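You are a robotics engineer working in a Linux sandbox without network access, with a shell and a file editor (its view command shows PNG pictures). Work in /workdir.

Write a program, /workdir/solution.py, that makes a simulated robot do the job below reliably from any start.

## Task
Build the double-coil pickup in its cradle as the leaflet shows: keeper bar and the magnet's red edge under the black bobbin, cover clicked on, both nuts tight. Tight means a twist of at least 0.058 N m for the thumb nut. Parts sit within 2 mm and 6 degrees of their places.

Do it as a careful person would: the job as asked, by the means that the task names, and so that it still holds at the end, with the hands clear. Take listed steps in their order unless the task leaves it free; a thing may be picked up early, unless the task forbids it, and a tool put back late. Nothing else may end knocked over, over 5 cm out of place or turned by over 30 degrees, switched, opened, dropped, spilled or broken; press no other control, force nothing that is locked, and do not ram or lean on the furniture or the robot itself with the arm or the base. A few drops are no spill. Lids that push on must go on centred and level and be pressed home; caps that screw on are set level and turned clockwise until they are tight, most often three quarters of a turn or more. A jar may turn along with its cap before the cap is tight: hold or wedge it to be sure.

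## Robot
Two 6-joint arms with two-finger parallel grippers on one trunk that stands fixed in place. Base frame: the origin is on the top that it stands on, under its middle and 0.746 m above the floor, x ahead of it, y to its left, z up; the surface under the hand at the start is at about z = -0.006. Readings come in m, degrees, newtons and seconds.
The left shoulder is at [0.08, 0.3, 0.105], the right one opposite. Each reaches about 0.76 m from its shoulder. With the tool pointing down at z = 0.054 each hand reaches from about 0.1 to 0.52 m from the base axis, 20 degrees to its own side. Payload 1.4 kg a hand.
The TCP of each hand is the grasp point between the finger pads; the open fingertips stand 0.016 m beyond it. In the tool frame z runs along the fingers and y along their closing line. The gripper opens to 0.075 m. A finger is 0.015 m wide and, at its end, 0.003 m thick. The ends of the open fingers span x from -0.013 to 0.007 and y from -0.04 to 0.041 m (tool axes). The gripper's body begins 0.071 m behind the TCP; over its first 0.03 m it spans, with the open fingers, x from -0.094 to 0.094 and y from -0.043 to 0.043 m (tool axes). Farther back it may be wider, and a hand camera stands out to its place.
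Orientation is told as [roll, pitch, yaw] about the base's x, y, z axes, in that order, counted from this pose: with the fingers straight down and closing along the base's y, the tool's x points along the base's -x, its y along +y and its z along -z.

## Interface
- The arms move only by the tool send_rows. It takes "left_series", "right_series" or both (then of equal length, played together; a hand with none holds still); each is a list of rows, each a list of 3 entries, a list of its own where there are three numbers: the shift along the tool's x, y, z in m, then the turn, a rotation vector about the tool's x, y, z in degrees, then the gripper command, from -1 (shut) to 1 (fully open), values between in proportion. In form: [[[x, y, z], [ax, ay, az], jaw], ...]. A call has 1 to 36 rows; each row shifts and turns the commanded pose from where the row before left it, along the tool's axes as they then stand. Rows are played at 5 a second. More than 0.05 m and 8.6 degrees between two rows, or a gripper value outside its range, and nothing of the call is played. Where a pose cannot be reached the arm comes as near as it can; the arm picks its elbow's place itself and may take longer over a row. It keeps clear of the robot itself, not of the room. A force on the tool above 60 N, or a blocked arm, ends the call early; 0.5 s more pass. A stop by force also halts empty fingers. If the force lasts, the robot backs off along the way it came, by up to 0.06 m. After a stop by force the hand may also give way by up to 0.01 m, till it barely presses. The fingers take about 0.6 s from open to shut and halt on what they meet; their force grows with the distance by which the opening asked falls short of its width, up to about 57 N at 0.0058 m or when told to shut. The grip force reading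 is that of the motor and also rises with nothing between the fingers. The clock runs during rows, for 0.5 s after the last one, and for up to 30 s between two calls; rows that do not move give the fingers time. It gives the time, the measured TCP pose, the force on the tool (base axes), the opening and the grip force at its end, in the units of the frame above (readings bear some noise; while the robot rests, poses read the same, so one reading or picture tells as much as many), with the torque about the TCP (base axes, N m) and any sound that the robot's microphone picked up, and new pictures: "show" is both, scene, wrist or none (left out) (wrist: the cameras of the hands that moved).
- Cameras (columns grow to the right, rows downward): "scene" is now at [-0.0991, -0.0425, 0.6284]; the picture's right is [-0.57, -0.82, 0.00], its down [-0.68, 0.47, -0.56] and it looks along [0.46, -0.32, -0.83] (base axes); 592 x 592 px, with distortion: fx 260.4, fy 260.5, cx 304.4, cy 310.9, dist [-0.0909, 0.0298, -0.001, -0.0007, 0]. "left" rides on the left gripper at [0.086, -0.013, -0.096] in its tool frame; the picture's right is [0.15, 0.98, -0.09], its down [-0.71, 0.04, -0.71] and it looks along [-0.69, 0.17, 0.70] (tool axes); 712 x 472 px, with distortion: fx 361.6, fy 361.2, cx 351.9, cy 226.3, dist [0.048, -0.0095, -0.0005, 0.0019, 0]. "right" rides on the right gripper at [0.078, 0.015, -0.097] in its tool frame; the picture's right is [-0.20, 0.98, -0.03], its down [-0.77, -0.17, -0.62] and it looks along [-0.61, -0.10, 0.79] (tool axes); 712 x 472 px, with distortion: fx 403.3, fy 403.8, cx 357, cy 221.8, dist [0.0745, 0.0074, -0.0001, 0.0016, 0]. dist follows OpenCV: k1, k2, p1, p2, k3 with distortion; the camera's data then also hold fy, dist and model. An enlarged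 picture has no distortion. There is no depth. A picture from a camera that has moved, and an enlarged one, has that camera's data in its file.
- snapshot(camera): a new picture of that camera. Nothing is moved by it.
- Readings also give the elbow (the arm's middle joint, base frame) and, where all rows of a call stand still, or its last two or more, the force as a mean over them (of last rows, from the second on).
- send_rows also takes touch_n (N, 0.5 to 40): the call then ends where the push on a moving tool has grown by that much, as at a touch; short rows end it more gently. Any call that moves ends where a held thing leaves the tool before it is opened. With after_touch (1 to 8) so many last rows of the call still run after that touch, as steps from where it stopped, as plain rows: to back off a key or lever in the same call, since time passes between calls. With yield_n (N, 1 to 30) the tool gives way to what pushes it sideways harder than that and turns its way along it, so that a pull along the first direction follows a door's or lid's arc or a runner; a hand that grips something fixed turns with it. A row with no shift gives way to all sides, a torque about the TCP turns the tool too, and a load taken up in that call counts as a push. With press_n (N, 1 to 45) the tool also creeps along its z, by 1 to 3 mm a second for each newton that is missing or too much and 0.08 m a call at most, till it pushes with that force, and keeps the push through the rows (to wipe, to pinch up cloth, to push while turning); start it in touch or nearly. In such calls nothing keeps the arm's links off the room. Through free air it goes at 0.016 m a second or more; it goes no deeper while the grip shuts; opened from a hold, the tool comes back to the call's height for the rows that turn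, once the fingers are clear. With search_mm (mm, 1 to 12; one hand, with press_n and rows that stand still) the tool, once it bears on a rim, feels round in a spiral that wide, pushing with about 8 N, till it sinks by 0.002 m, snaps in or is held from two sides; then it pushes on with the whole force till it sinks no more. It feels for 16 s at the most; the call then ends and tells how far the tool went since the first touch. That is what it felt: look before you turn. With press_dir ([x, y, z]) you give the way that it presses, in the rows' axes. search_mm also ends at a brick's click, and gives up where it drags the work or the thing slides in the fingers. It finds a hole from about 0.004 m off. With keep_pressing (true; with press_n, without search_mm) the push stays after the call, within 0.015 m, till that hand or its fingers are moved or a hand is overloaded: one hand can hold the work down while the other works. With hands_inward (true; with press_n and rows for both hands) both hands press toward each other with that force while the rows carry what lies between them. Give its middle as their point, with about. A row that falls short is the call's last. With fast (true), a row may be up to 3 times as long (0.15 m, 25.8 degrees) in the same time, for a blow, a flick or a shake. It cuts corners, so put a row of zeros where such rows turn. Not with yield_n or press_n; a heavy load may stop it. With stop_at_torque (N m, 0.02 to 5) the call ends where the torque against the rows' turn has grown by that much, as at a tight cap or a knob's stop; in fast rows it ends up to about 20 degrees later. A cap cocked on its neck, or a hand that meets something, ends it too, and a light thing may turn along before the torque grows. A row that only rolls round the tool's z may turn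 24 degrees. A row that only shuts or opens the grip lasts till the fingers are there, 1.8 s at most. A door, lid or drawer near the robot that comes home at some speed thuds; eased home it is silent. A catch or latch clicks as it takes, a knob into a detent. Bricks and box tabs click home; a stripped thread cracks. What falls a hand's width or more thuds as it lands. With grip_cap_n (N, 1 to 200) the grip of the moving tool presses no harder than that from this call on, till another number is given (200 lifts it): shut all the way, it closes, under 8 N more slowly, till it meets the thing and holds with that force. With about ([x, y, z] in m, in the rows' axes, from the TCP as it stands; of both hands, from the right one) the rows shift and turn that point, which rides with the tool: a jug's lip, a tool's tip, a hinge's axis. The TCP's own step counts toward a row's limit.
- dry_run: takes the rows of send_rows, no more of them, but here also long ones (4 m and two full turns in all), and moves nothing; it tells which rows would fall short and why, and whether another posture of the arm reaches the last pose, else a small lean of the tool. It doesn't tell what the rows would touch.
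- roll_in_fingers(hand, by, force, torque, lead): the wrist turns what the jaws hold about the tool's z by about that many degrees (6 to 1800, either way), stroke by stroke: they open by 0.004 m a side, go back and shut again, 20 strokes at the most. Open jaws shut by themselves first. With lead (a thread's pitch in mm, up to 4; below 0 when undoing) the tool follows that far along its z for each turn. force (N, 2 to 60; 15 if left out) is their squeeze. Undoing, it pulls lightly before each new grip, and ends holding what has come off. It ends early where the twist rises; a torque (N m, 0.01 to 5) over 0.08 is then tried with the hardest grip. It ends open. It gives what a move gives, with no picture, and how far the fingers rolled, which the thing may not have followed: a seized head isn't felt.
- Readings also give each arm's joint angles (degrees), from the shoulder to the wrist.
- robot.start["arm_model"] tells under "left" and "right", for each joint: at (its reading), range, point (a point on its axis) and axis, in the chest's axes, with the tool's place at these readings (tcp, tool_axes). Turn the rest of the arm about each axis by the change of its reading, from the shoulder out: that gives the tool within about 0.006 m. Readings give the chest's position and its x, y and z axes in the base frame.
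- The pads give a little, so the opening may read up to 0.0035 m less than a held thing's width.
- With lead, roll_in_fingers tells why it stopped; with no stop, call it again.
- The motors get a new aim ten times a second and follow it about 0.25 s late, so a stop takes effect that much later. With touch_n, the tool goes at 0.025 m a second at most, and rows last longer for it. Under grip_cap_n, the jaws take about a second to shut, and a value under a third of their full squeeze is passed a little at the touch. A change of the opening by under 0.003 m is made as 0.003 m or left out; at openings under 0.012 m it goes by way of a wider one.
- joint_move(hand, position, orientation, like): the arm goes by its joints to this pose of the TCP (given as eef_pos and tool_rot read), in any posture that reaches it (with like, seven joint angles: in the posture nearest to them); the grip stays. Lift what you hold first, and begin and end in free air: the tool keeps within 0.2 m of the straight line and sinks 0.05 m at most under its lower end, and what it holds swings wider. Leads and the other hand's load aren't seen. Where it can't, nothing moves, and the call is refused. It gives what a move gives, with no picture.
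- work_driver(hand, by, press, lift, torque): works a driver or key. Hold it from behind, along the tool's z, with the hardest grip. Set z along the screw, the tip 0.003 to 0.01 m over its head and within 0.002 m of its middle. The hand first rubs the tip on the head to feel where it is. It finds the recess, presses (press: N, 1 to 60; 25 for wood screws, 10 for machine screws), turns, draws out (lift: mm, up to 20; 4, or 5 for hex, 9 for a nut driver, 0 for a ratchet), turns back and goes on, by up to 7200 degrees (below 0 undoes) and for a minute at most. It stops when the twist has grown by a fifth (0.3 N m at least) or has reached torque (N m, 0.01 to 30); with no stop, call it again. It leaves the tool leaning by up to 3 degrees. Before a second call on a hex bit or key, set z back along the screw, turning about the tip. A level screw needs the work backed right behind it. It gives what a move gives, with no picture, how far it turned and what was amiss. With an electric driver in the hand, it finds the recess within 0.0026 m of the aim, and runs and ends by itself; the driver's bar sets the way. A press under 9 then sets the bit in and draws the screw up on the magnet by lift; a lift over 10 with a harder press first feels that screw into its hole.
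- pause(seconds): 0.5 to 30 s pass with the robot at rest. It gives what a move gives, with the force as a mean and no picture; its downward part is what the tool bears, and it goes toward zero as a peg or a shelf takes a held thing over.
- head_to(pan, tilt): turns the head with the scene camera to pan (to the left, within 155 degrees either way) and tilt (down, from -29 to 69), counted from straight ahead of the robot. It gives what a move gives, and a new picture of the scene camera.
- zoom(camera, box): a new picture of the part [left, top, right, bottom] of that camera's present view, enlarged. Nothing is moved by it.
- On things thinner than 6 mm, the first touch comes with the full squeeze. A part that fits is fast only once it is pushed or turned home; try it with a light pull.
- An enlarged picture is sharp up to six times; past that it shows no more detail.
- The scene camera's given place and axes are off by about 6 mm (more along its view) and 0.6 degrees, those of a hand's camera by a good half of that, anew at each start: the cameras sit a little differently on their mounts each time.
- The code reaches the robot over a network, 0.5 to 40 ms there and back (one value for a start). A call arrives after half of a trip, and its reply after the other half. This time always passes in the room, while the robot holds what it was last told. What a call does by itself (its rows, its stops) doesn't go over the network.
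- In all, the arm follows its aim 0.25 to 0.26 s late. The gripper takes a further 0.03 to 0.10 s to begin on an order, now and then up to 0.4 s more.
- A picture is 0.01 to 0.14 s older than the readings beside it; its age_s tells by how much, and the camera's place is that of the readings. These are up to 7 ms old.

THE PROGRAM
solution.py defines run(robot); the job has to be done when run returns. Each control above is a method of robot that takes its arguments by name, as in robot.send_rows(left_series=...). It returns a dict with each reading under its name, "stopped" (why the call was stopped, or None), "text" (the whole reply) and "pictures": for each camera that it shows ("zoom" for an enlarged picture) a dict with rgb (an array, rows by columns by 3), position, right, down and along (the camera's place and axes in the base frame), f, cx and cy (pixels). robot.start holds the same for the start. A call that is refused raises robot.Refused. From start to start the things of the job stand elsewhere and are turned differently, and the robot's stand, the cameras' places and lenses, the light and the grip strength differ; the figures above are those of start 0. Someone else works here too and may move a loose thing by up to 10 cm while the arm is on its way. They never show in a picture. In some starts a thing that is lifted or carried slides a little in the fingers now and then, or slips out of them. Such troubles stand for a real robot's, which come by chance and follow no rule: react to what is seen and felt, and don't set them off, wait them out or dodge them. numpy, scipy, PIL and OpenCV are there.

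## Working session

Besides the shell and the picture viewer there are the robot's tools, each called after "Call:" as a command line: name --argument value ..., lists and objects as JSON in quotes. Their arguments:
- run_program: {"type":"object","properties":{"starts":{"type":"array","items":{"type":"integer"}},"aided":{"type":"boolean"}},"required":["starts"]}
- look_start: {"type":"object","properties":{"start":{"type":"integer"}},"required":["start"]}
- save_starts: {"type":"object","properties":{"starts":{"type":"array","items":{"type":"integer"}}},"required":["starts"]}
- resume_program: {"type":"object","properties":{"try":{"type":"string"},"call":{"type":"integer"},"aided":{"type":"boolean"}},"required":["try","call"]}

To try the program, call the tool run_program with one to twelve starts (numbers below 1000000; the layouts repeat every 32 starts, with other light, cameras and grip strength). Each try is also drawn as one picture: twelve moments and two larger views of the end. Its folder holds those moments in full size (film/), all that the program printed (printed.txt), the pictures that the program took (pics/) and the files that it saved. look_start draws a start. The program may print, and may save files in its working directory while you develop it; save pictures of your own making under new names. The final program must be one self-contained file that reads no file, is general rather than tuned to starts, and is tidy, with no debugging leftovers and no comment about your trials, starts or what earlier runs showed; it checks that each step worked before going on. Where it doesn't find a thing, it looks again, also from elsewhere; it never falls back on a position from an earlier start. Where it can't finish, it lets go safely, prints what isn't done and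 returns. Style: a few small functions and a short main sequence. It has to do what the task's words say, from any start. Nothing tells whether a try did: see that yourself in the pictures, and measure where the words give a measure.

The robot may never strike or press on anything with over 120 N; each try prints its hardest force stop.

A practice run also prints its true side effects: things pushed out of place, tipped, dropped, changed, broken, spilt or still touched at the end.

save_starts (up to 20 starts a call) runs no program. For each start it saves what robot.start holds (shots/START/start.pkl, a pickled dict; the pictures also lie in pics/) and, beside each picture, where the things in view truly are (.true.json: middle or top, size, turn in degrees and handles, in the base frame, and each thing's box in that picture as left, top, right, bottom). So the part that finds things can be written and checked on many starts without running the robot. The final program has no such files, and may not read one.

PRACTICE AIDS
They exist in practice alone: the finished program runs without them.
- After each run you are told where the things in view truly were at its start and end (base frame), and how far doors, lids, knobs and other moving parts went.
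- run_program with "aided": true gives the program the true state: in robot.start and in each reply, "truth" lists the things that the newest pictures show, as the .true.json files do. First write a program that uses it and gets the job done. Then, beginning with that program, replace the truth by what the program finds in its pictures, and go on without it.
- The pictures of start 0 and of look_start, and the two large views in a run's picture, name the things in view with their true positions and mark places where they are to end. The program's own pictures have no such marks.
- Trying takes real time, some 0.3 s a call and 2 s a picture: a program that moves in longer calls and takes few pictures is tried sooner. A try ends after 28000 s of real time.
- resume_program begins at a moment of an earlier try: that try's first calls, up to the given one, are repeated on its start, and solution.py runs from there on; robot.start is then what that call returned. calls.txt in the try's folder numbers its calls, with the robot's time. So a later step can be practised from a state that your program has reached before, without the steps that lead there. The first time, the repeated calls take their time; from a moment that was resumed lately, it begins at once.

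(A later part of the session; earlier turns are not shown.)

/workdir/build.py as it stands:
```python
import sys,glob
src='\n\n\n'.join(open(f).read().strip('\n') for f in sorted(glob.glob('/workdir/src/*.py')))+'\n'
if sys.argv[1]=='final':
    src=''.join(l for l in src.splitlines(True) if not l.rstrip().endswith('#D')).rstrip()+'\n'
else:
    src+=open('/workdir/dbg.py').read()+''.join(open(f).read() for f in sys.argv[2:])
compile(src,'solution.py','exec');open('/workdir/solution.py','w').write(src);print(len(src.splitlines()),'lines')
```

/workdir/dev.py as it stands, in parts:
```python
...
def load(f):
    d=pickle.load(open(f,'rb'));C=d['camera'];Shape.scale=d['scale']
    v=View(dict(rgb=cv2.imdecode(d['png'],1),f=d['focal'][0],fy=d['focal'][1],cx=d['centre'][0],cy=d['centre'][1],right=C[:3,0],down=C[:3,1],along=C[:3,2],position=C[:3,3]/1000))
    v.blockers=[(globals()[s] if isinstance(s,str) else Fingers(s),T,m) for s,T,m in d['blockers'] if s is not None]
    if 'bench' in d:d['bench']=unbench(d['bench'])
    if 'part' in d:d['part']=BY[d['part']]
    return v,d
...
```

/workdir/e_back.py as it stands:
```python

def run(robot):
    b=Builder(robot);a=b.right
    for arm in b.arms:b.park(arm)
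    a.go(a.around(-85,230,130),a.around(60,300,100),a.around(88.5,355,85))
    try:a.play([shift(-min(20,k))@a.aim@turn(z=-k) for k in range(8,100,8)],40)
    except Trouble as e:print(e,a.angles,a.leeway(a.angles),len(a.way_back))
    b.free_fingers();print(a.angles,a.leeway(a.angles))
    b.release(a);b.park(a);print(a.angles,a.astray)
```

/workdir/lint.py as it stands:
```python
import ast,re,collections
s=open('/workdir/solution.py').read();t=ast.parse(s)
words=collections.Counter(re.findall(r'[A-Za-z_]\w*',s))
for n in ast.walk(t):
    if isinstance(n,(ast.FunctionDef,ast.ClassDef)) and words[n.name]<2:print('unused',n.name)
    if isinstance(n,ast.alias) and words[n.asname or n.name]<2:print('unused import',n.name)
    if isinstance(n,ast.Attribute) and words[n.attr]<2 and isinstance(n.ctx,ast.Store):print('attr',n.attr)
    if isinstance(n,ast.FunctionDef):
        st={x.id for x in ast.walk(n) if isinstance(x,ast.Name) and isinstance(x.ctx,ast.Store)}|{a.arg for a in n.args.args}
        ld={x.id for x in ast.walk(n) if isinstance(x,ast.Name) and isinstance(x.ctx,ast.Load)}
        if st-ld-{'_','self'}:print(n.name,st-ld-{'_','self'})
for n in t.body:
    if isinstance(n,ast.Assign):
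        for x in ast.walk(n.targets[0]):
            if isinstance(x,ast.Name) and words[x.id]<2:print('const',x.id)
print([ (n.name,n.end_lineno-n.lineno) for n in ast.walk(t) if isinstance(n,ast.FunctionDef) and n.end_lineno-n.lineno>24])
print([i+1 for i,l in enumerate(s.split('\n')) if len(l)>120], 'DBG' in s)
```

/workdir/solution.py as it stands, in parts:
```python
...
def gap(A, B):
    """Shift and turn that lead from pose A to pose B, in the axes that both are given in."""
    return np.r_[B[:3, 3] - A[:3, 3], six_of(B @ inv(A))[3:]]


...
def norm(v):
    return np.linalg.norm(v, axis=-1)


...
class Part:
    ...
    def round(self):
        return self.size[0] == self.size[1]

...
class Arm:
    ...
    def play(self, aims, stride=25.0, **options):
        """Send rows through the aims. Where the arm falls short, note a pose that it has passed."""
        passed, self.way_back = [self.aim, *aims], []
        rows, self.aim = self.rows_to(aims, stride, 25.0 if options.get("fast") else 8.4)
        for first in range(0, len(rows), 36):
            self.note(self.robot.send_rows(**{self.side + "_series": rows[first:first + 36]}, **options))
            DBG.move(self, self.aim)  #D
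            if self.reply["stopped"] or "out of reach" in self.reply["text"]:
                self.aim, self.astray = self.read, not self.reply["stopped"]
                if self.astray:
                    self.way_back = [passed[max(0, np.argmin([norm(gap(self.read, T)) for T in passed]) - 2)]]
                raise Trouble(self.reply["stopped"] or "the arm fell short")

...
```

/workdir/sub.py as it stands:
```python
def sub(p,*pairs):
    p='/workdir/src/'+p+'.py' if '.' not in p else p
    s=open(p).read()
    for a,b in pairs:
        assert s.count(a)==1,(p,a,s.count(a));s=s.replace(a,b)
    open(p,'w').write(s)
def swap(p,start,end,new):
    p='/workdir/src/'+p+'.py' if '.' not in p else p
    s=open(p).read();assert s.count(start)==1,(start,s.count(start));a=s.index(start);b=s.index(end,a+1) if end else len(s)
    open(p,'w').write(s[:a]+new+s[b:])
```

Call:
run_program --starts '[182]' --aided true

```text
start 182: the program ran to its end; ended at 32 s after 8 calls; force stops 0; side effects: none; picture: runs/048_start182/film.png
truly, at the start (base frame, m): maple spacer middle [0.209, 0.053, 0.014], turned 74.0 degrees; steel keeper bar middle [0.258, 0.062, 0.014], turned 105.0 degrees; bar magnet middle [0.319, 0.076, 0.014], turned -67.0 degrees; black bobbin middle [0.292, 0.191, 0.011], turned 93.0 degrees; cream bobbin middle [0.185, 0.199, 0.012], turned -38.0 degrees; mounting ring middle [0.276, -0.198, 0.015], turned 112.0 degrees; pickup cover middle [0.13, -0.058, 0.0], turned -137.0 degrees; thumb nut middle [0.348, -0.276, 0.017], turned -44.0 degrees; thumb nut middle [0.389, -0.269, 0.017], turned -118.0 degrees; cream dome knob middle [0.272, 0.295, 0.024], turned -80.0 degrees; black dome knob middle [0.262, 0.354, 0.024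], turned -80.0 degrees; double-coil pickup leaflet middle [0.524, -0.122, 0.116], turned -80.0 degrees; small silver ring nut middle [0.186, 0.261, 0.018], turned -80.0 degrees; small black ring nut middle [0.177, 0.315, 0.018], turned -80.0 degrees; control plate leaflet middle [0.439, 0.568, 0.116], turned -80.0 degrees; pickup base plate middle [0.289, -0.056, 0.029], turned -80.0 degrees
truly, at the end (base frame, m): maple spacer middle [0.209, 0.053, 0.014], turned 74.0 degrees; steel keeper bar middle [0.258, 0.062, 0.014], turned 105.0 degrees; bar magnet middle [0.319, 0.076, 0.014], turned -67.0 degrees; black bobbin middle [0.292, 0.191, 0.011], turned 93.0 degrees; cream bobbin middle [0.185, 0.199, 0.012], turned -38.0 degrees; mounting ring middle [0.276, -0.198, 0.015], turned 112.0 degrees; pickup cover middle [0.13, -0.058, 0.0], turned -137.0 degrees; black dome knob middle [0.262, 0.354, 0.024], turned -80.0 degrees; cream dome knob middle [0.272, 0.295, 0.024], turned -80.0 degrees; small black ring nut middle [0.177, 0.315, 0.018], turned -80.0 degrees; small silver ring nut middle [0.186, 0.261, 0.018], turned -80.0 degrees; alloy jig middle [0.189, 0.525, 0.017], turned -80.0 degrees; control plate work board middle [0.189, 0.525, 0.007], turned -80.0 degrees; control plate leaflet middle [0.439, 0.568, 0.116], turned -80.0 degrees; green tone pot middle [0.108, 0.663, 0.031], turned -80.0 degrees; folded red t-shirt middle [0.233, -0.537, 0.022], turned -79.0 degrees
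[81.2 18.9 88.3 73.3 89.9 88.4] -0.6098036360567463
[-1.237e+02  3.300e+01  5.650e+01  8.270e+01  9.000e+01  1.000e-01] False
```

```bash
cd /workdir && sed -i 's/a.play(\[a.aim@turn(z=-k) for/a.play([shift(-min(20,k))@a.aim@turn(z=-k) for/' e_back.py; python3 build.py dev e_back.py
```

```text
1745 lines
```

Call:
run_program --starts '[182]' --aided true

```text
start 182: the program ran to its end; ended at 31 s after 10 calls; force stops 0; side effects: none; picture: runs/049_start182/film.png
truly, at the start (base frame, m): maple spacer middle [0.209, 0.053, 0.014], turned 74.0 degrees; steel keeper bar middle [0.258, 0.062, 0.014], turned 105.0 degrees; bar magnet middle [0.319, 0.076, 0.014], turned -67.0 degrees; black bobbin middle [0.292, 0.191, 0.011], turned 93.0 degrees; cream bobbin middle [0.185, 0.199, 0.012], turned -38.0 degrees; mounting ring middle [0.276, -0.198, 0.015], turned 112.0 degrees; pickup cover middle [0.13, -0.058, 0.0], turned -137.0 degrees; thumb nut middle [0.348, -0.276, 0.017], turned -44.0 degrees; thumb nut middle [0.389, -0.269, 0.017], turned -118.0 degrees; cream dome knob middle [0.272, 0.295, 0.024], turned -80.0 degrees; black dome knob middle [0.262, 0.354, 0.024], turned -80.0 degrees; double-coil pickup leaflet middle [0.524, -0.122, 0.116], turned -80.0 degrees; small silver ring nut middle [0.186, 0.261, 0.018], turned -80.0 degrees; small black ring nut middle [0.177, 0.315, 0.018], turned -80.0 degrees; control plate leaflet middle [0.439, 0.568, 0.116], turned -80.0 degrees; pickup base plate middle [0.289, -0.056, 0.029], turned -80.0 degrees
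truly, at the end (base frame, m): maple spacer middle [0.209, 0.053, 0.014], turned 74.0 degrees; steel keeper bar middle [0.258, 0.062, 0.014], turned 105.0 degrees; bar magnet middle [0.319, 0.076, 0.014], turned -67.0 degrees; black bobbin middle [0.292, 0.191, 0.011], turned 93.0 degrees; cream bobbin middle [0.185, 0.199, 0.012], turned -38.0 degrees; mounting ring middle [0.276, -0.198, 0.015], turned 112.0 degrees; pickup cover middle [0.13, -0.058, 0.0], turned -137.0 degrees; black dome knob middle [0.262, 0.354, 0.024], turned -80.0 degrees; cream dome knob middle [0.272, 0.295, 0.024], turned -80.0 degrees; small black ring nut middle [0.177, 0.315, 0.018], turned -80.0 degrees; small silver ring nut middle [0.186, 0.261, 0.018], turned -80.0 degrees; alloy jig middle [0.189, 0.525, 0.017], turned -80.0 degrees; control plate work board middle [0.189, 0.525, 0.007], turned -80.0 degrees; control plate leaflet middle [0.439, 0.568, 0.116], turned -80.0 degrees; green tone pot middle [0.108, 0.663, 0.031], turned -80.0 degrees; folded red t-shirt middle [0.233, -0.537, 0.022], turned -79.0 degrees
the arm fell short [88.3 28.4 74.9 77.1 89.9 26.1] -20.107320965766036 1
[88.5 28.4 74.  77.3 89.9  9.1] 12.936354572496981
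[-125.    34.9   53.6   84.    89.9   -0.8] False
```

```bash
cd /workdir; python3 build.py final && python3 lint.py; cp solution.py tmp/final_v2.py; cat e.py; python3 build.py dev e.py
```

```text
1645 lines
[('scan', 25), ('learn_errors', 26), ('get_ready', 26), ('pick', 29), ('insert', 26)]
[] False
_run=run
def run(robot):
    import traceback
    try:_run(DBG.start(robot))
    except Exception:DBG.log('CRASH',traceback.format_exc());print(traceback.format_exc()[-600:])
    DBG.log('spent',{k:round(v) for k,v in DBG.spent.items()},time.time()-DBG.t0)
1742 lines
```

Call:
run_program --starts '[182,185,186,187]'

```text
start 182: the program ran to its end; ended at 1538 s after 851 calls; force stops 0; side effects: none; picture: runs/050_start182/film.png
truly, at the start (base frame, m): maple spacer middle [0.209, 0.053, 0.014], turned 74.0 degrees; steel keeper bar middle [0.258, 0.062, 0.014], turned 105.0 degrees; bar magnet middle [0.319, 0.076, 0.014], turned -67.0 degrees; black bobbin middle [0.292, 0.191, 0.011], turned 93.0 degrees; cream bobbin middle [0.185, 0.199, 0.012], turned -38.0 degrees; mounting ring middle [0.276, -0.198, 0.015], turned 112.0 degrees; pickup cover middle [0.13, -0.058, 0.0], turned -137.0 degrees; thumb nut middle [0.348, -0.276, 0.017], turned -44.0 degrees; thumb nut middle [0.389, -0.269, 0.017], turned -118.0 degrees; cream dome knob middle [0.272, 0.295, 0.024], turned -80.0 degrees; black dome knob middle [0.262, 0.354, 0.024], turned -80.0 degrees; double-coil pickup leaflet middle [0.524, -0.122, 0.116], turned -80.0 degrees; small silver ring nut middle [0.186, 0.261, 0.018], turned -80.0 degrees; small black ring nut middle [0.177, 0.315, 0.018], turned -80.0 degrees; control plate leaflet middle [0.439, 0.568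, 0.116], turned -80.0 degrees; pickup base plate middle [0.289, -0.056, 0.029], turned -80.0 degrees
truly, at the end (base frame, m): black bobbin middle [0.297, -0.055, 0.032], turned -80.0 degrees; cream bobbin middle [0.28, -0.058, 0.032], turned 100.0 degrees; mounting ring middle [0.289, -0.056, 0.033], turned -80.0 degrees; pickup cover middle [0.289, -0.057, 0.031], turned -80.0 degrees; thumb nut middle [0.282, -0.017, 0.04], turned -34.0 degrees; thumb nut middle [0.296, -0.096, 0.04], turned -158.0 degrees; black dome knob middle [0.262, 0.354, 0.024], turned -80.0 degrees; large ring nut middle [0.167, 0.37, 0.018], turned -80.0 degrees; cream dome knob middle [0.272, 0.295, 0.024], turned -80.0 degrees; small black ring nut middle [0.177, 0.315, 0.018], turned -80.0 degrees; small silver ring nut middle [0.186, 0.261, 0.018], turned -80.0 degrees; alloy jig middle [0.189, 0.525, 0.017], turned -80.0 degrees; control plate work board middle [0.189, 0.525, 0.007], turned -80.0 degrees; control plate leaflet middle [0.439, 0.568, 0.116], turned -80.0 degrees; folded red t-shirt middle [0.233, -0.537, 0.022], turned -79.0 degrees

start 185: the program ran to its end; ended at 1363 s after 797 calls; force stops 0; side effects: none; picture: runs/050_start185/film.png
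truly, at the start (base frame, m): maple spacer middle [0.279, 0.035, 0.019], turned 104.0 degrees; steel keeper bar middle [0.221, 0.032, 0.019], turned 96.0 degrees; bar magnet middle [0.334, 0.043, 0.019], turned -86.0 degrees; black bobbin middle [0.249, 0.131, 0.016], turned -28.0 degrees; cream bobbin middle [0.154, 0.131, 0.003], turned -95.0 degrees; mounting ring middle [0.282, -0.234, 0.02], turned -71.0 degrees; pickup cover middle [0.19, -0.115, 0.014], turned -103.0 degrees; thumb nut middle [0.354, -0.315, 0.022], turned -82.0 degrees; thumb nut middle [0.396, -0.309, 0.022], turned 25.0 degrees; cream dome knob middle [0.281, 0.294, 0.025], turned -82.0 degrees; black dome knob middle [0.274, 0.346, 0.025], turned -82.0 degrees; small black ring nut middle [0.199, 0.314, 0.02], turned -82.0 degrees; control plate leaflet middle [0.466, 0.533, 0.122], turned -82.0 degrees; pickup base plate middle [0.299, -0.087, 0.035], turned -82.0 degrees; humbucker work board middle [0.299, -0.087, 0.012], turned -82.0 degrees; alloy jig middle [0.215, 0.497, 0.019], turned -82.0 degrees
truly, at the end (base frame, m): black bobbin middle [0.307, -0.086, 0.037], turned -82.0 degrees; cream bobbin middle [0.29, -0.09, 0.037], turned -82.0 degrees; mounting ring middle [0.299, -0.088, 0.039], turned 98.0 degrees; pickup cover middle [0.299, -0.088, 0.037], turned -81.0 degrees; thumb nut middle [0.293, -0.047, 0.046], turned 6.0 degrees; thumb nut middle [0.305, -0.129, 0.046], turned 72.0 degrees; black dome knob middle [0.274, 0.346, 0.025], turned -82.0 degrees; large ring nut middle [0.192, 0.362, 0.02], turned -82.0 degrees; cream dome knob middle [0.281, 0.294, 0.025], turned -82.0 degrees; small black ring nut middle [0.199, 0.314, 0.02], turned -82.0 degrees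; alloy jig middle [0.215, 0.497, 0.019], turned -82.0 degrees; control plate work board middle [0.215, 0.497, 0.01], turned -82.0 degrees; small silver ring nut middle [0.206, 0.266, 0.02], turned -82.0 degrees; control plate leaflet middle [0.466, 0.533, 0.122], turned -82.0 degrees; folded red t-shirt middle [0.231, -0.566, 0.027], turned -81.0 degrees; folded red t-shirt middle [0.247, -0.559, 0.006], turned -83.0 degrees

start 186: the program ran to its end; ended at 1362 s after 758 calls; force stops 0; side effects: none; picture: runs/050_start186/film.png
truly, at the start (base frame, m): maple spacer middle [0.268, -0.244, 0.017], turned -88.0 degrees; steel keeper bar middle [0.214, -0.247, 0.017], turned 71.0 degrees; bar magnet middle [0.326, -0.248, 0.017], turned -95.0 degrees; black bobbin middle [0.309, -0.13, 0.014], turned 101.0 degrees; cream bobbin middle [0.122, -0.155, 0.001], turned -98.0 degrees; mounting ring middle [0.249, -0.51, 0.018], turned 106.0 degrees; pickup cover middle [0.357, -0.326, 0.017], turned -134.0 degrees; control plate leaflet middle [0.501, 0.229, 0.129], turned -87.0 degrees; double-coil pickup leaflet middle [0.531, -0.393, 0.129], turned -88.0 degrees; pickup base plate middle [0.278, -0.374, 0.033], turned -87.0 degrees; humbucker work board middle [0.278, -0.374, 0.01], turned -87.0 degrees; brass control plate middle [0.285, 0.407, 0.016], turned -87.0 degrees; alloy jig middle [0.247, 0.215, 0.017], turned -87.0 degrees; control plate work board middle [0.247, 0.215, 0.008], turned -87.0 degrees; green tone pot middle [0.189, 0.347, 0.03], turned -87.0 degrees; black dome knob middle [0.294, 0.055, 0.024], turned -87.0 degrees
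truly, at the end (base frame, m): black bobbin middle [0.288, -0.372, 0.035], turned -87.0 degrees; cream bobbin middle [0.27, -0.373, 0.035], turned -87.0 degrees; mounting ring middle [0.279, -0.373, 0.037], turned 93.0 degrees; pickup cover middle [0.279, -0.373, 0.035], turned 93.0 degrees; thumb nut middle [0.277, -0.332, 0.044], turned -62.0 degrees; thumb nut middle [0.281, -0.415, 0.044], turned -50.0 degrees; brass control plate middle [0.285, 0.407, 0.016], turned -87.0 degrees; blue volume pot middle [0.187, 0.397, 0.03], turned -87.0 degrees; green tone pot middle [0.189, 0.347, 0.03], turned -87.0 degrees; toggle switch middle [0.187, 0.446, 0.033], turned -87.0 degrees; alloy jig middle [0.247, 0.215, 0.017], turned -87.0 degrees; control plate work board middle [0.247, 0.215, 0.008], turned -87.0 degrees; control plate leaflet middle [0.501, 0.229, 0.129], turned -87.0 degrees; large ring nut middle [0.211, 0.08, 0.018], turned -87.0 degrees; black dome knob middle [0.294, 0.055, 0.024], turned -87.0 degrees; folded red t-shirt middle [0.167, -0.844, 0.024], turned -86.0 degrees

start 187: the program ran to its end; ended at 1230 s after 714 calls; force stops 0; side effects: none; picture: runs/050_start187/film.png
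truly, at the start (base frame, m): maple spacer middle [0.297, 0.032, 0.024], turned 88.0 degrees; steel keeper bar middle [0.242, 0.018, 0.024], turned -90.0 degrees; bar magnet middle [0.355, 0.047, 0.024], turned 107.0 degrees; black bobbin middle [0.181, 0.092, 0.021], turned 25.0 degrees; cream bobbin middle [0.303, 0.136, 0.021], turned -38.0 degrees; mounting ring middle [0.322, -0.253, 0.025], turned -58.0 degrees; height sleeve middle [0.319, -0.366, 0.03], turned -77.0 degrees; height sleeve middle [0.364, -0.356, 0.03], turned -77.0 degrees; pickup cover middle [0.426, -0.148, 0.023], turned 19.0 degrees; thumb nut middle [0.41, -0.346, 0.027], turned -130.0 degrees; thumb nut middle [0.455, -0.335, 0.027], turned -35.0 degrees; cream dome knob middle [0.293, 0.254, 0.031], turned -77.0 degrees; black dome knob middle [0.28, 0.31, 0.031], turned -77.0 degrees; small silver ring nut middle [0.211, 0.216, 0.025], turned -77.0 degrees; small black ring nut middle [0.199, 0.269, 0.025], turned -77.0 degrees; pickup base plate middle [0.331, -0.102, 0.04], turned -77.0 degrees
truly, at the end (base frame, m): bar magnet middle [0.33, -0.102, 0.036], turned -77.0 degrees; black bobbin middle [0.34, -0.1, 0.044], turned 103.0 degrees; cream bobbin middle [0.321, -0.104, 0.044], turned 103.0 degrees; mounting ring middle [0.33, -0.102, 0.045], turned 102.0 degrees; pickup cover middle [0.33, -0.102, 0.043], turned 103.0 degrees; thumb nut middle [0.32, -0.058, 0.053], turned 20.0 degrees; thumb nut middle [0.34, -0.146, 0.053], turned 101.0 degrees; black dome knob middle [0.28, 0.31, 0.031], turned -77.0 degrees; large ring nut middle [0.187, 0.321, 0.025], turned -77.0 degrees; alloy jig middle [0.201, 0.473, 0.024], turned -77.0 degrees; control plate work board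 middle [0.201, 0.473, 0.014], turned -77.0 degrees; small black ring nut middle [0.199, 0.269, 0.025], turned -77.0 degrees; cream dome knob middle [0.293, 0.254, 0.031], turned -77.0 degrees; small silver ring nut middle [0.211, 0.216, 0.025], turned -77.0 degrees; control plate leaflet middle [0.448, 0.529, 0.132], turned -77.0 degrees
```

```bash
cd /workdir; ./Q 182 185 186 187 | cut -c1-200; cat t9.py; for s in 182 185 186 187; do echo $s; grep "] gap" runs/050_start$s/log.txt | awk '{printf "%s ", $4}'; echo; grep INSPECT runs/050_start$s/log.txt | grep -E "keeper|spacer|magnet|cover" | cut -c1-140; done
```

```text
== 182
262 left hand out of reach, approached as far as the arm can: row 3 (row 3: the arm would meet the robot's body; sh
262 TROUBLE Trouble('the arm fell short')
263 left hand out of reach, approached as far as the arm can: row 1 (row 1: the arm would meet the robot's body; sh
263 TROUBLE Trouble('the arm fell short')
805 held thing left the tool
813 held thing left the tool
832 held thing left the tool
843 held thing left the tool
2 2 4 2 2 2 2 2 2 2 2  inspect: .85 .94 .82 .87 .85 .79 .76 .82 .73 .71 .76 .73 .71 .74 
hover: .77 .75 .91 .82 .91 .72 .04 .79 .82 .74 .87 .86 .84 .74 .9 
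== 185
766 held thing left the tool
775 held thing left the tool
784 held thing left the tool
789 held thing left the tool
2 2 3 2 2 2 2 3 2 2 3  inspect: .85 .85 .86 .85 .85 .79 .81 .81 .72 .76 .76 .71 .66 .78 
hover: .84 .72 .88 .86 .81 .83 .7 .85 .84 .8 .82 .76 
== 186
188 right hand out of reach, approached as far as the arm can: row 3 (row 3: the arm would meet the robot's body; s
188 TROUBLE Trouble('the arm fell short')
751 held thing left the tool
2 2 2 2 2 2 2 2 2 2 2  inspect: .85 .96 .8 .83 .89 .79 .78 .8 .72 .85 .79 .7 .69 .82 
hover: .72 .76 .97 .91 .8 .87 .81 .92 .9 .98 .87 .8 
== 187
126 SLID 0.67 0.8 [0.13 0.12 2.04 -0.07 -0.52 -0.28]
186 SLID 0.67 0.86 [-0.14 0.3 -2.26 0.14 -2.31 -0.18]
693 held thing left the tool
700 held thing left the tool
707 held thing left the tool
2 2 1 2 2 2 2 2 2 2 2  inspect: .91 .91 .95 .89 .86 .86 .8 .84 .68 .65 .76 .75 .68 .75 
hover: .78 .76 .83 .94 .89 .89 .84 .87 .85 .77 .83 
import glob,re,numpy as np
np.set_printoptions(precision=2,suppress=True,linewidth=200)
for f in sorted(glob.glob('/workdir/runs/0[3-9]*/log.txt')):
    S=[[]]
    for l in open(f):
        m=re.search(r'\] gap (\S+) (?:\((\S+), (\S+)\))?',l)
        if m:S[-1].append((float(m[1]),float(m[3] or 0)))
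        elif 'INSPECT' in l or 'watch' in l:S.append([])
    for s in S:
        if len(s)<7:continue
        g,y=np.array(s).T
        cut=[0]+[i+1 for i in np.where(np.diff(g)>1.3)[0] if len(g)-i>6]+[len(g)]
        for a,b in zip(cut,cut[1:]):
            G=g[a:b];d=(-np.diff(y[a:b]))%360;n=int(np.argmax(d<170))+1
            if n<4:print(f[14:27],'?',d.round());continue
            x=np.arange(n);r=G[:n]-np.polyval(np.polyfit(x,G[:n],1),x)
            D=[np.median(G[i-6:i-3])-np.median(G[i-3:i]) for i in range(6,n+1)]
            print(f[14:27],'free',n,'extra',len(G)-n,'slope %.2f sd %.2f minD %.2f'%(np.polyfit(x,G[:n],1)[0],r.std(),min(D,default=9)),G[n:],d[n-1:].round())
182
3.53 3.21 2.93 2.6 2.27 1.93 1.61 1.35 1.09 0.77 1.02 0.78 0.58 0.56 0.54 0.55 0.54 2.78 2.51 2.24 1.97 1.68 1.43 1.18 0.92 0.63 0.37 0.13 -0.15 -0.25 -0.27 -0.13 -0.27 -0.29 -0.1 
[77 144s] INSPECT keeper bar 0.82 0.85 286 [-0.2  0.1  0.7 -1.  -0.2  0.1] [54. -3. -2.]
[106 185s] INSPECT maple spacer 0.83 0.94 285 [ 0.1 -0.3 -0.2  1.5  0.6 -0.1] [63. -3. 29.]
[155 254s] INSPECT magnet 0.81 0.82 350 [ 0.2 -0.3  2.   0.7 -1.4  0.1] [37. 45. 38.]
[383 725s] INSPECT cover 0.84 0.79 430 [ 0.2  0.1  1.7 -0.9 -0.5  0.5] [6. 0. 1.]
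[412 773s] INSPECT cover 0.82 0.76 430 [ 0.2 -0.1  0.5 -0.8 -0.4  0.1] [ 8. -1.  1.]
185
3.15 3.22 2.84 2.63 2.39 2.19 1.89 1.6 1.24 1.03 0.77 0.58 0.53 0.41 0.57 0.53 0.46 3.06 2.92 2.62 2.31 2.08 1.78 1.52 1.23 0.99 0.62 0.45 0.14 0.15 0.19 0.09 0.08 0.1 
[83 158s] INSPECT keeper bar 0.79 0.85 286 [ 0.1  0.4  0.3 -0.6  0.1  0. ] [47.  4. -4.]
[125 220s] INSPECT maple spacer 0.83 0.85 285 [ 0.2  0.1 -0.1  0.2  0.4  0.6] [81. 12. 29.]
[174 290s] INSPECT magnet 0.79 0.86 295 [ 1.   0.3 -0.9 -0.   2.5 -0. ] [50. 60. 51.]
[322 544s] INSPECT cover 0.81 0.79 429 [ 0.   0.1  2.  -0.6 -0.1  0.5] [16.  1. -0.]
[352 594s] INSPECT cover 0.77 0.81 430 [-0.  -0.1  0.5 -0.8 -0.1  0.5] [15.  2.  0.]
186
2.52 2.24 1.99 1.68 1.16 0.87 0.64 0.36 0.08 -0.21 -0.53 -0.7 -0.8 -0.62 -0.65 -0.79 -0.8 2.91 2.51 2.2 1.95 1.74 1.44 1.13 0.84 0.59 0.35 0.06 -0.26 -0.28 -0.25 -0.28 -0.27 -0.26 
[74 152s] INSPECT keeper bar 0.81 0.85 284 [-0.6  0.5  1.2  0.9  0.3  0.1] [88. -4. 12.]
[111 215s] INSPECT maple spacer 0.74 0.96 285 [-0.3 -0.2  1.4 -0.2  0.3 -0.2] [81.  3. 41.]
[147 273s] INSPECT magnet 0.71 0.8 350 [-0.6 -0.3  0.6  0.4 -0.2 -0. ] [42. 62. 35.]
[303 560s] INSPECT cover 0.66 0.79 383 [ 0.2  0.4  2.2 -0.1  0.2  0.5] [51. -1.  7.]
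[322 592s] INSPECT cover 0.74 0.78 379 [-0.8  0.4  1.1  0.1  0.1  0.3] [47. -2.  8.]
187
3.52 3.26 2.9 2.63 2.32 2.02 1.72 1.39 1.1 0.71 0.39 0.04 0.01 0.07 0.05 0.08 0.03 3.22 2.91 2.61 2.31 2.02 1.71 1.4 1.1 0.81 0.5 0.21 0.04 0.02 -0.01 -0.03 -0.06 -0.05 
[73 144s] INSPECT keeper bar 0.84 0.91 286 [ 0.5  0.1  1.4 -0.5 -0.4 -0.3] [49.  4.  0.]
[109 196s] INSPECT maple spacer 0.8 0.91 284 [-0.1  0.   0.1  2.1  0.6 -0.2] [77.  5. 38.]
[141 249s] INSPECT magnet 0.77 0.95 351 [-0.3  0.2  0.8 -0.4  0.1 -0.1] [40. 52. 15.]
[244 414s] INSPECT cover 0.84 0.86 387 [ 0.4  0.2  2.6 -0.  -0.2 -0.3] [13.  2.  3.]
[284 479s] INSPECT cover 0.85 0.8 387 [ 0.4 -0.   0.8  0.1 -0.7 -0.2] [11.  2.  1.]
```

```bash
cd /workdir && for x in "182 256 268" "186 180 192"; do set -- $x; echo == $1; awk -v a=$2 -v b=$3 '{n=substr($1,2)+0; if(n>=a&&n<=b)print}' runs/050_start$1/log.txt | grep -v twins | cut -c1-260; ./M $1 $2 $3 | cut -c1-170; done
```

```text
== 182
[256 508s] sight [0.77] 688 [ 2.3 -0.4  1.   0.1 -0.1 -0.2]
[256 508s]   cost 0.98 scale 0.9418 
[258 510s] sight [0.58 0.59 0.58 0.58 0.58 0.58] 853 [-0.   1.1 -2.   0.3  0.   0.2]
[258 510s]   cost 5.35 scale 0.9418 
[260 514s] sight [0.68] 864 [ 0.   0.   0.3 -0.  -0.2  0.1]
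[260 514s]   cost 5.88 scale 0.9418 
[262 520s] TEXT send_rows left hand out of reach, approached as far as the arm can: row 3 (row 3: the arm would meet the robot's body; short by 0.004 m and 0.0 degrees)
[262 520s] TROUBLE Trouble('the arm fell short')
[263 520s] TEXT send_rows left hand out of reach, approached as far as the arm can: row 1 (row 1: the arm would meet the robot's body; short by 0.006 m and 1.0 degrees)
[263 520s] TROUBLE Trouble('the arm fell short')
[268 529s] TEXT snapshot taken
257 l hand [341.8 42.1 80.7 -0.1 0.5 -127.9] lag [1.4 -0.1 -3 0.4 0.3 0.3] F [1.0 -1.2 0.5] w 74.9 0.1
259 l hand [272.1 -14.2 73.1 -20.9 -6.3 -55.7] lag [-0.1 0.9 -1.6 0.5 0.1 -0.2] F [1.3 -1.4 0.7] w 74.9 0.1
261 l hand [71.7 152.3 74.3 3.5 17 -24.] lag [-0.8 1.4 -0.8 -0.1 -0.5 -0.1] F [-2.0 2.0 -1.5] w 74.9 0.0
262 l hand [70.2 152.5 61.5 3.6 17.4 -23.9] lag [2.8 -0.1 4.9 -0.1 -0.5 -0.1] F [-0.2 1.1 2.4] w 74.9 0.1
263 l hand [69.9 152.5 61.6 3.6 17.4 -23.9] lag [2.5 0 5 -0.7 0.1 -0.1] F [0.6 -0.1 0.3] w 74.9 0.1
264 l hand [69.9 152.5 61.6 3.6 17.4 -23.9] lag [-0.3 0 0.1 0 0 0.] F [0.3 0.9 0.7] w 74.9 0.0
265 l hand [73.6 150.3 77.6 3.6 17.8 -23.6] lag [-2 1.1 -3.1 0.3 0.2 0.2] F [1.6 -3.6 0.0] w 74.9 0.0
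266 l hand [250.6 387.9 130.7 0.3 0 24.9] lag [-0.2 -1.9 -1.1 0.2 0.3 -0.1] F [-0.1 -0.1 0.3] w 74.9 0.1
== 186
[182 334s] SUNK black bobbin pecks 2 [-0.3  0.8 11.9  0.2 -0.   0. ] 3.85
[186 338s] INSPECT black bobbin 0.7 0.83 335 [-0.1  0.9  0.9  1.6  0.5 -0.1] [33. -2.  6.]
[186 338s] PLAN cream bobbin 0 right [0. 0. 7. 0. 0. 0.] spare 10 lean 0.06 None
[188 346s] TEXT send_rows right hand out of reach, approached as far as the arm can: row 3 (row 3: the arm would meet the robot's body; short by 0.005 m and 0.0 degrees)
[188 346s] TROUBLE Trouble('the arm fell short')
180 [295.3 -365.4 39.2 0.4 -0.2 -87.2] lag [0.9 1.8 4.6 0.3 -0.7 0.1] F [-2.2 1.0 2.3] w 16.3 20.8
181 [295.2 -365.7 39.2 0.3 -0.3 -87.3] lag [1.4 1.7 5.2 0.3 -0.9 0.] F [0.2 0.3 4.5] w 16.3 21.5
182 [295.3 -365.4 39 0.2 -0.2 -87.2] lag [2 2 5.6 0.3 -1 0.1] F [-0.6 -0.4 4.1] w 16.3 21.0
183 [295.6 -365.2 39.5 0.5 -0.2 -87.3] lag [2.3 2.3 6.1 0.5 -1.1 0.] F [1.0 -0.7 0.1] w 24.5 0.1
184 [294.2 -365 57.2 0.5 0.3 -87.2] lag [-1.8 0.4 -2.6 0.2 0.4 0.2] F [-0.1 0.8 -0.9] w 24.5 0.1
185 [285.5 -366.3 66.2 0.3 0 -87.2] lag [-1.1 1.5 -2.4 0.3 0.1 -0.2] F [0.2 0.8 -1.2] w 75.0 0.1
187 [131.1 -148.5 54.8 0.1 -0.4 81.4] lag [1.8 0.6 0.7 0.1 -0.1 -0.4] F [0.7 1.3 1.3] w 75.0 0.1
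188 [130 -148.6 44.5 0.1 -0.4 81.6] lag [2 1 11.8 0.3 -0.2 -0.5] F [0.7 1.4 1.2] w 75.0 0.0
189 [128.3 -150.6 51.3 -0.3 0.1 82.1] lag [-1.2 -1.6 -2.9 -0.5 0.1 0.3] F [1.2 -2.4 -2.9] w 75.0 0.0
190 [126.3 -151.3 68.9 -0.4 0.4 82.5] lag [-1.3 -1.3 -3.1 -0.4 0.1 0.1] F [0.7 -1.2 -1.4] w 75.0 0.1
191 [-149.9 -614.5 133.9 -7.7 -4.4 -123.5] lag [13.5 17.4 1.2 0.7 -0.7 0.2] F [-0.1 -1.6 0.5] w 75.0 0.0
192 [-161.1 -633 135.5 -8.9 -4.9 -123.2] lag [2.4 -0.9 3.3 -0.1 0 0.5] F [-1.9 -3.2 2.2] w 75.0 0.1
```

```bash
cd /workdir && ./P <<'E'
from sub import *
sub('d_arm',('''                    self.way_back = [passed[max(0, np.argmin([norm(gap(self.read, T)) for T in passed]) - 2)]]
''','''                    reached = np.argmin([norm(gap(self.read, T)) + k for k, T in enumerate(passed)])
                    self.way_back = [passed[max(0, reached - 2)]]
'''))
E
for d in runs/03[4-9]* runs/040* runs/050*; do [ -f $d/log.txt ] && echo -n "${d#runs/}: $(grep -o -i -E 'heard[^|]*' $d/log.txt | sed 's/heard: //' | cut -c1-20 | sort | uniq -c | tr -s ' \n' ' '); "; done; echo; python3 build.py final && python3 lint.py; cp solution.py tmp/final_v2.py
cat > check.py <<'E'
# montage of a final run's own pictures: bars+magnet, bobbins, last nut views, last view
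import sys,glob,json,cv2,numpy as np
def pics(r):
    fs=sorted([f for f in glob.glob(r+'/pics/*.png') if not f.split('/')[-1].startswith('000')],key=lambda f:int(f.split('/')[-1].split('_')[0]))
    calls=[l.split() for l in open(r+'/calls.txt')];pc=[c for c in calls if c[3] in('zoom','snapshot','head_to')]
    return [(int(c[0]),f,json.load(open(f[:-3]+'json'))) for c,f in zip(pc,fs)]
if __name__=='__main__':
    for n,f,j in pics(sys.argv[1])[20:150:1]:print(n,round(j['f']),np.round(j['position'],2),end=' | ')
E
python3 check.py runs/043_start179 | cut -c1-2500
```

```text
034_start104:  1 snap ; 034_start109:  1 snap ; 034_start97:  1 snap ; 034_start99:  1 snap ; 035_start110:  1 snap ; 035_start120:  1 snap ; 035_start139:  1 snap ; 035_start158:  1 snap ; 036_start158: ; 037_start142:  1 snap ; 037_start190:  1 snap ; 037_start85:  1 snap ; 037_start92:  1 snap ; 038_start105:  1 snap ; 038_start112:  1 snap ; 038_start113:  1 snap ; 038_start140:  1 snap ; 039_start114:  1 snap ; 039_start125:  1 snap ; 039_start127:  1 snap ; 039_start144:  1 snap ; 040_start128:  1 snap ; 040_start132:  1 snap ; 040_start133:  1 snap ; 040_start134:  1 snap ; 040_start135:  1 snap ; 040_start138:  1 snap ; 050_start182:  1 snap ; 050_start185:  1 snap ; 050_start186:  1 snap ; 050_start187:  1 snap ; 
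1646 lines
[('scan', 25), ('learn_errors', 26), ('get_ready', 26), ('pick', 29), ('insert', 26)]
[] False
46 1048 [ 0.24 -0.29  0.14] | 56 686 [ 0.22 -0.42  0.16] | 60 670 [ 0.22 -0.42  0.15] | 70 662 [ 0.22 -0.42  0.15] | 77 670 [ 0.21 -0.42  0.18] | 80 768 [ 0.17 -0.27  0.16] | 82 1044 [ 0.17 -0.27  0.14] | 92 706 [ 0.2  -0.42  0.16] | 96 684 [ 0.2  -0.42  0.16] | 105 674 [ 0.2  -0.42  0.15] | 111 665 [ 0.21 -0.42  0.18] | 114 778 [ 0.31 -0.31  0.16] | 116 1068 [ 0.31 -0.31  0.14] | 131 675 [ 0.28 -0.26  0.16] | 142 663 [ 0.28 -0.26  0.15] | 146 667 [ 0.28 -0.26  0.18] | 150 695 [ 0.19 -0.14  0.16] | 152 943 [ 0.18 -0.14  0.14] | 161 697 [ 0.22 -0.42  0.16] | 165 681 [ 0.22 -0.42  0.16] | 175 668 [ 0.22 -0.42  0.15] | 188 670 [ 0.21 -0.42  0.18] | 191 701 [ 0.33 -0.02  0.16] | 193 930 [ 0.32 -0.02  0.14] | 206 722 [ 0.2  -0.42  0.17] | 209 707 [ 0.2  -0.42  0.16] | 216 698 [ 0.2  -0.42  0.16] | 220 670 [ 0.21 -0.42  0.18] | 223 638 [ 0.32 -0.3   0.16] | 225 813 [ 0.32 -0.3   0.14] | 234 676 [ 0.21 -0.42  0.17] | 238 681 [ 0.21 -0.42  0.17] | 243 692 [ 0.21 -0.42  0.16] | 254 668 [ 0.21 -0.42  0.18] | 276 670 [ 0.21 -0.42  0.18] | 279 1185 [ 0.13 -0.48  0.17] | 281 1788 [ 0.13 -0.48  0.15] | 294 1788 [ 0.13 -0.48  0.15] | 300 989 [ 0.17 -0.26  0.19] | 303 945 [ 0.17 -0.26  0.18] | 309 915 [ 0.17 -0.26  0.17] | 317 904 [ 0.17 -0.3   0.18] | 320 1186 [ 0.09 -0.58  0.17] | 322 1788 [ 0.09 -0.58  0.15] | 335 1793 [ 0.09 -0.58  0.14] | 343 993 [ 0.16 -0.34  0.19] | 347 929 [ 0.16 -0.34  0.18] | 354 910 [ 0.16 -0.35  0.17] | 361 908 [ 0.17 -0.3   0.19] | 364 536 [ 0.17 -0.38  0.16] | 366 651 [ 0.17 -0.38  0.14] | 375 639 [ 0.21 -0.42  0.17] | 382 644 [ 0.21 -0.42  0.17] | 389 651 [ 0.21 -0.42  0.16] | 399 672 [ 0.21 -0.42  0.18] | 402 1248 [ 0.26 -0.5   0.16] | 404 1789 [ 0.26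 -0.5   0.15] | 416 1789 [ 0.26 -0.5   0.14] | 423 978 [ 0.17 -0.26  0.18] | 427 930 [ 0.17 -0.26  0.18] | 432 896 [ 0.17 -0.26  0.17] | 441 907 [ 0.16 -0.3   0.18] | 444 1158 [ 0.36 -0.58  0.16] | 446 1801 [ 0.35 -0.58  0.14] | 458 1788 [ 0.35 -0.58  0.14] | 465 966 [ 0.16 -0.34  0.18] | 469 915 [ 0.16 -0.34  0.17] | 474 895 [ 0.16 -0.34  0.17] | 484 912 [ 0.16 -0.3   0.19] | 487 950 [ 0.16 -0.34  0.18] | 490 1695 [ 0.19 -0.46  0.17] | 496 1683 [ 0.19 -0.46  0.17] | 502 1695 [ 0.19 -0.45  0.16] | 508 1684 [ 0.19 -0.45  0.17] | 516 1695 [ 0.19 -0.45  0.17] | 522 1684 [ 0.19 -0.45  0.16] | 528 1695 [ 0.19 -0.45  0.17] | 534 1695 [ 0.19 -0.45  0.17] | 541 1684 [ 0.19 -0.45  0.17] | 548 1683 [ 0.19 -0.45  0.16] | 554 1695 [ 0.19 -0.45  0.17] | 560 1683 [ 0.19 -0.45  0.17] | 566 1686 [ 0.19 -0.45 
```

```bash
cd /workdir; cmp solution.py tmp/final_v2.py
```

```text
(no output)
```

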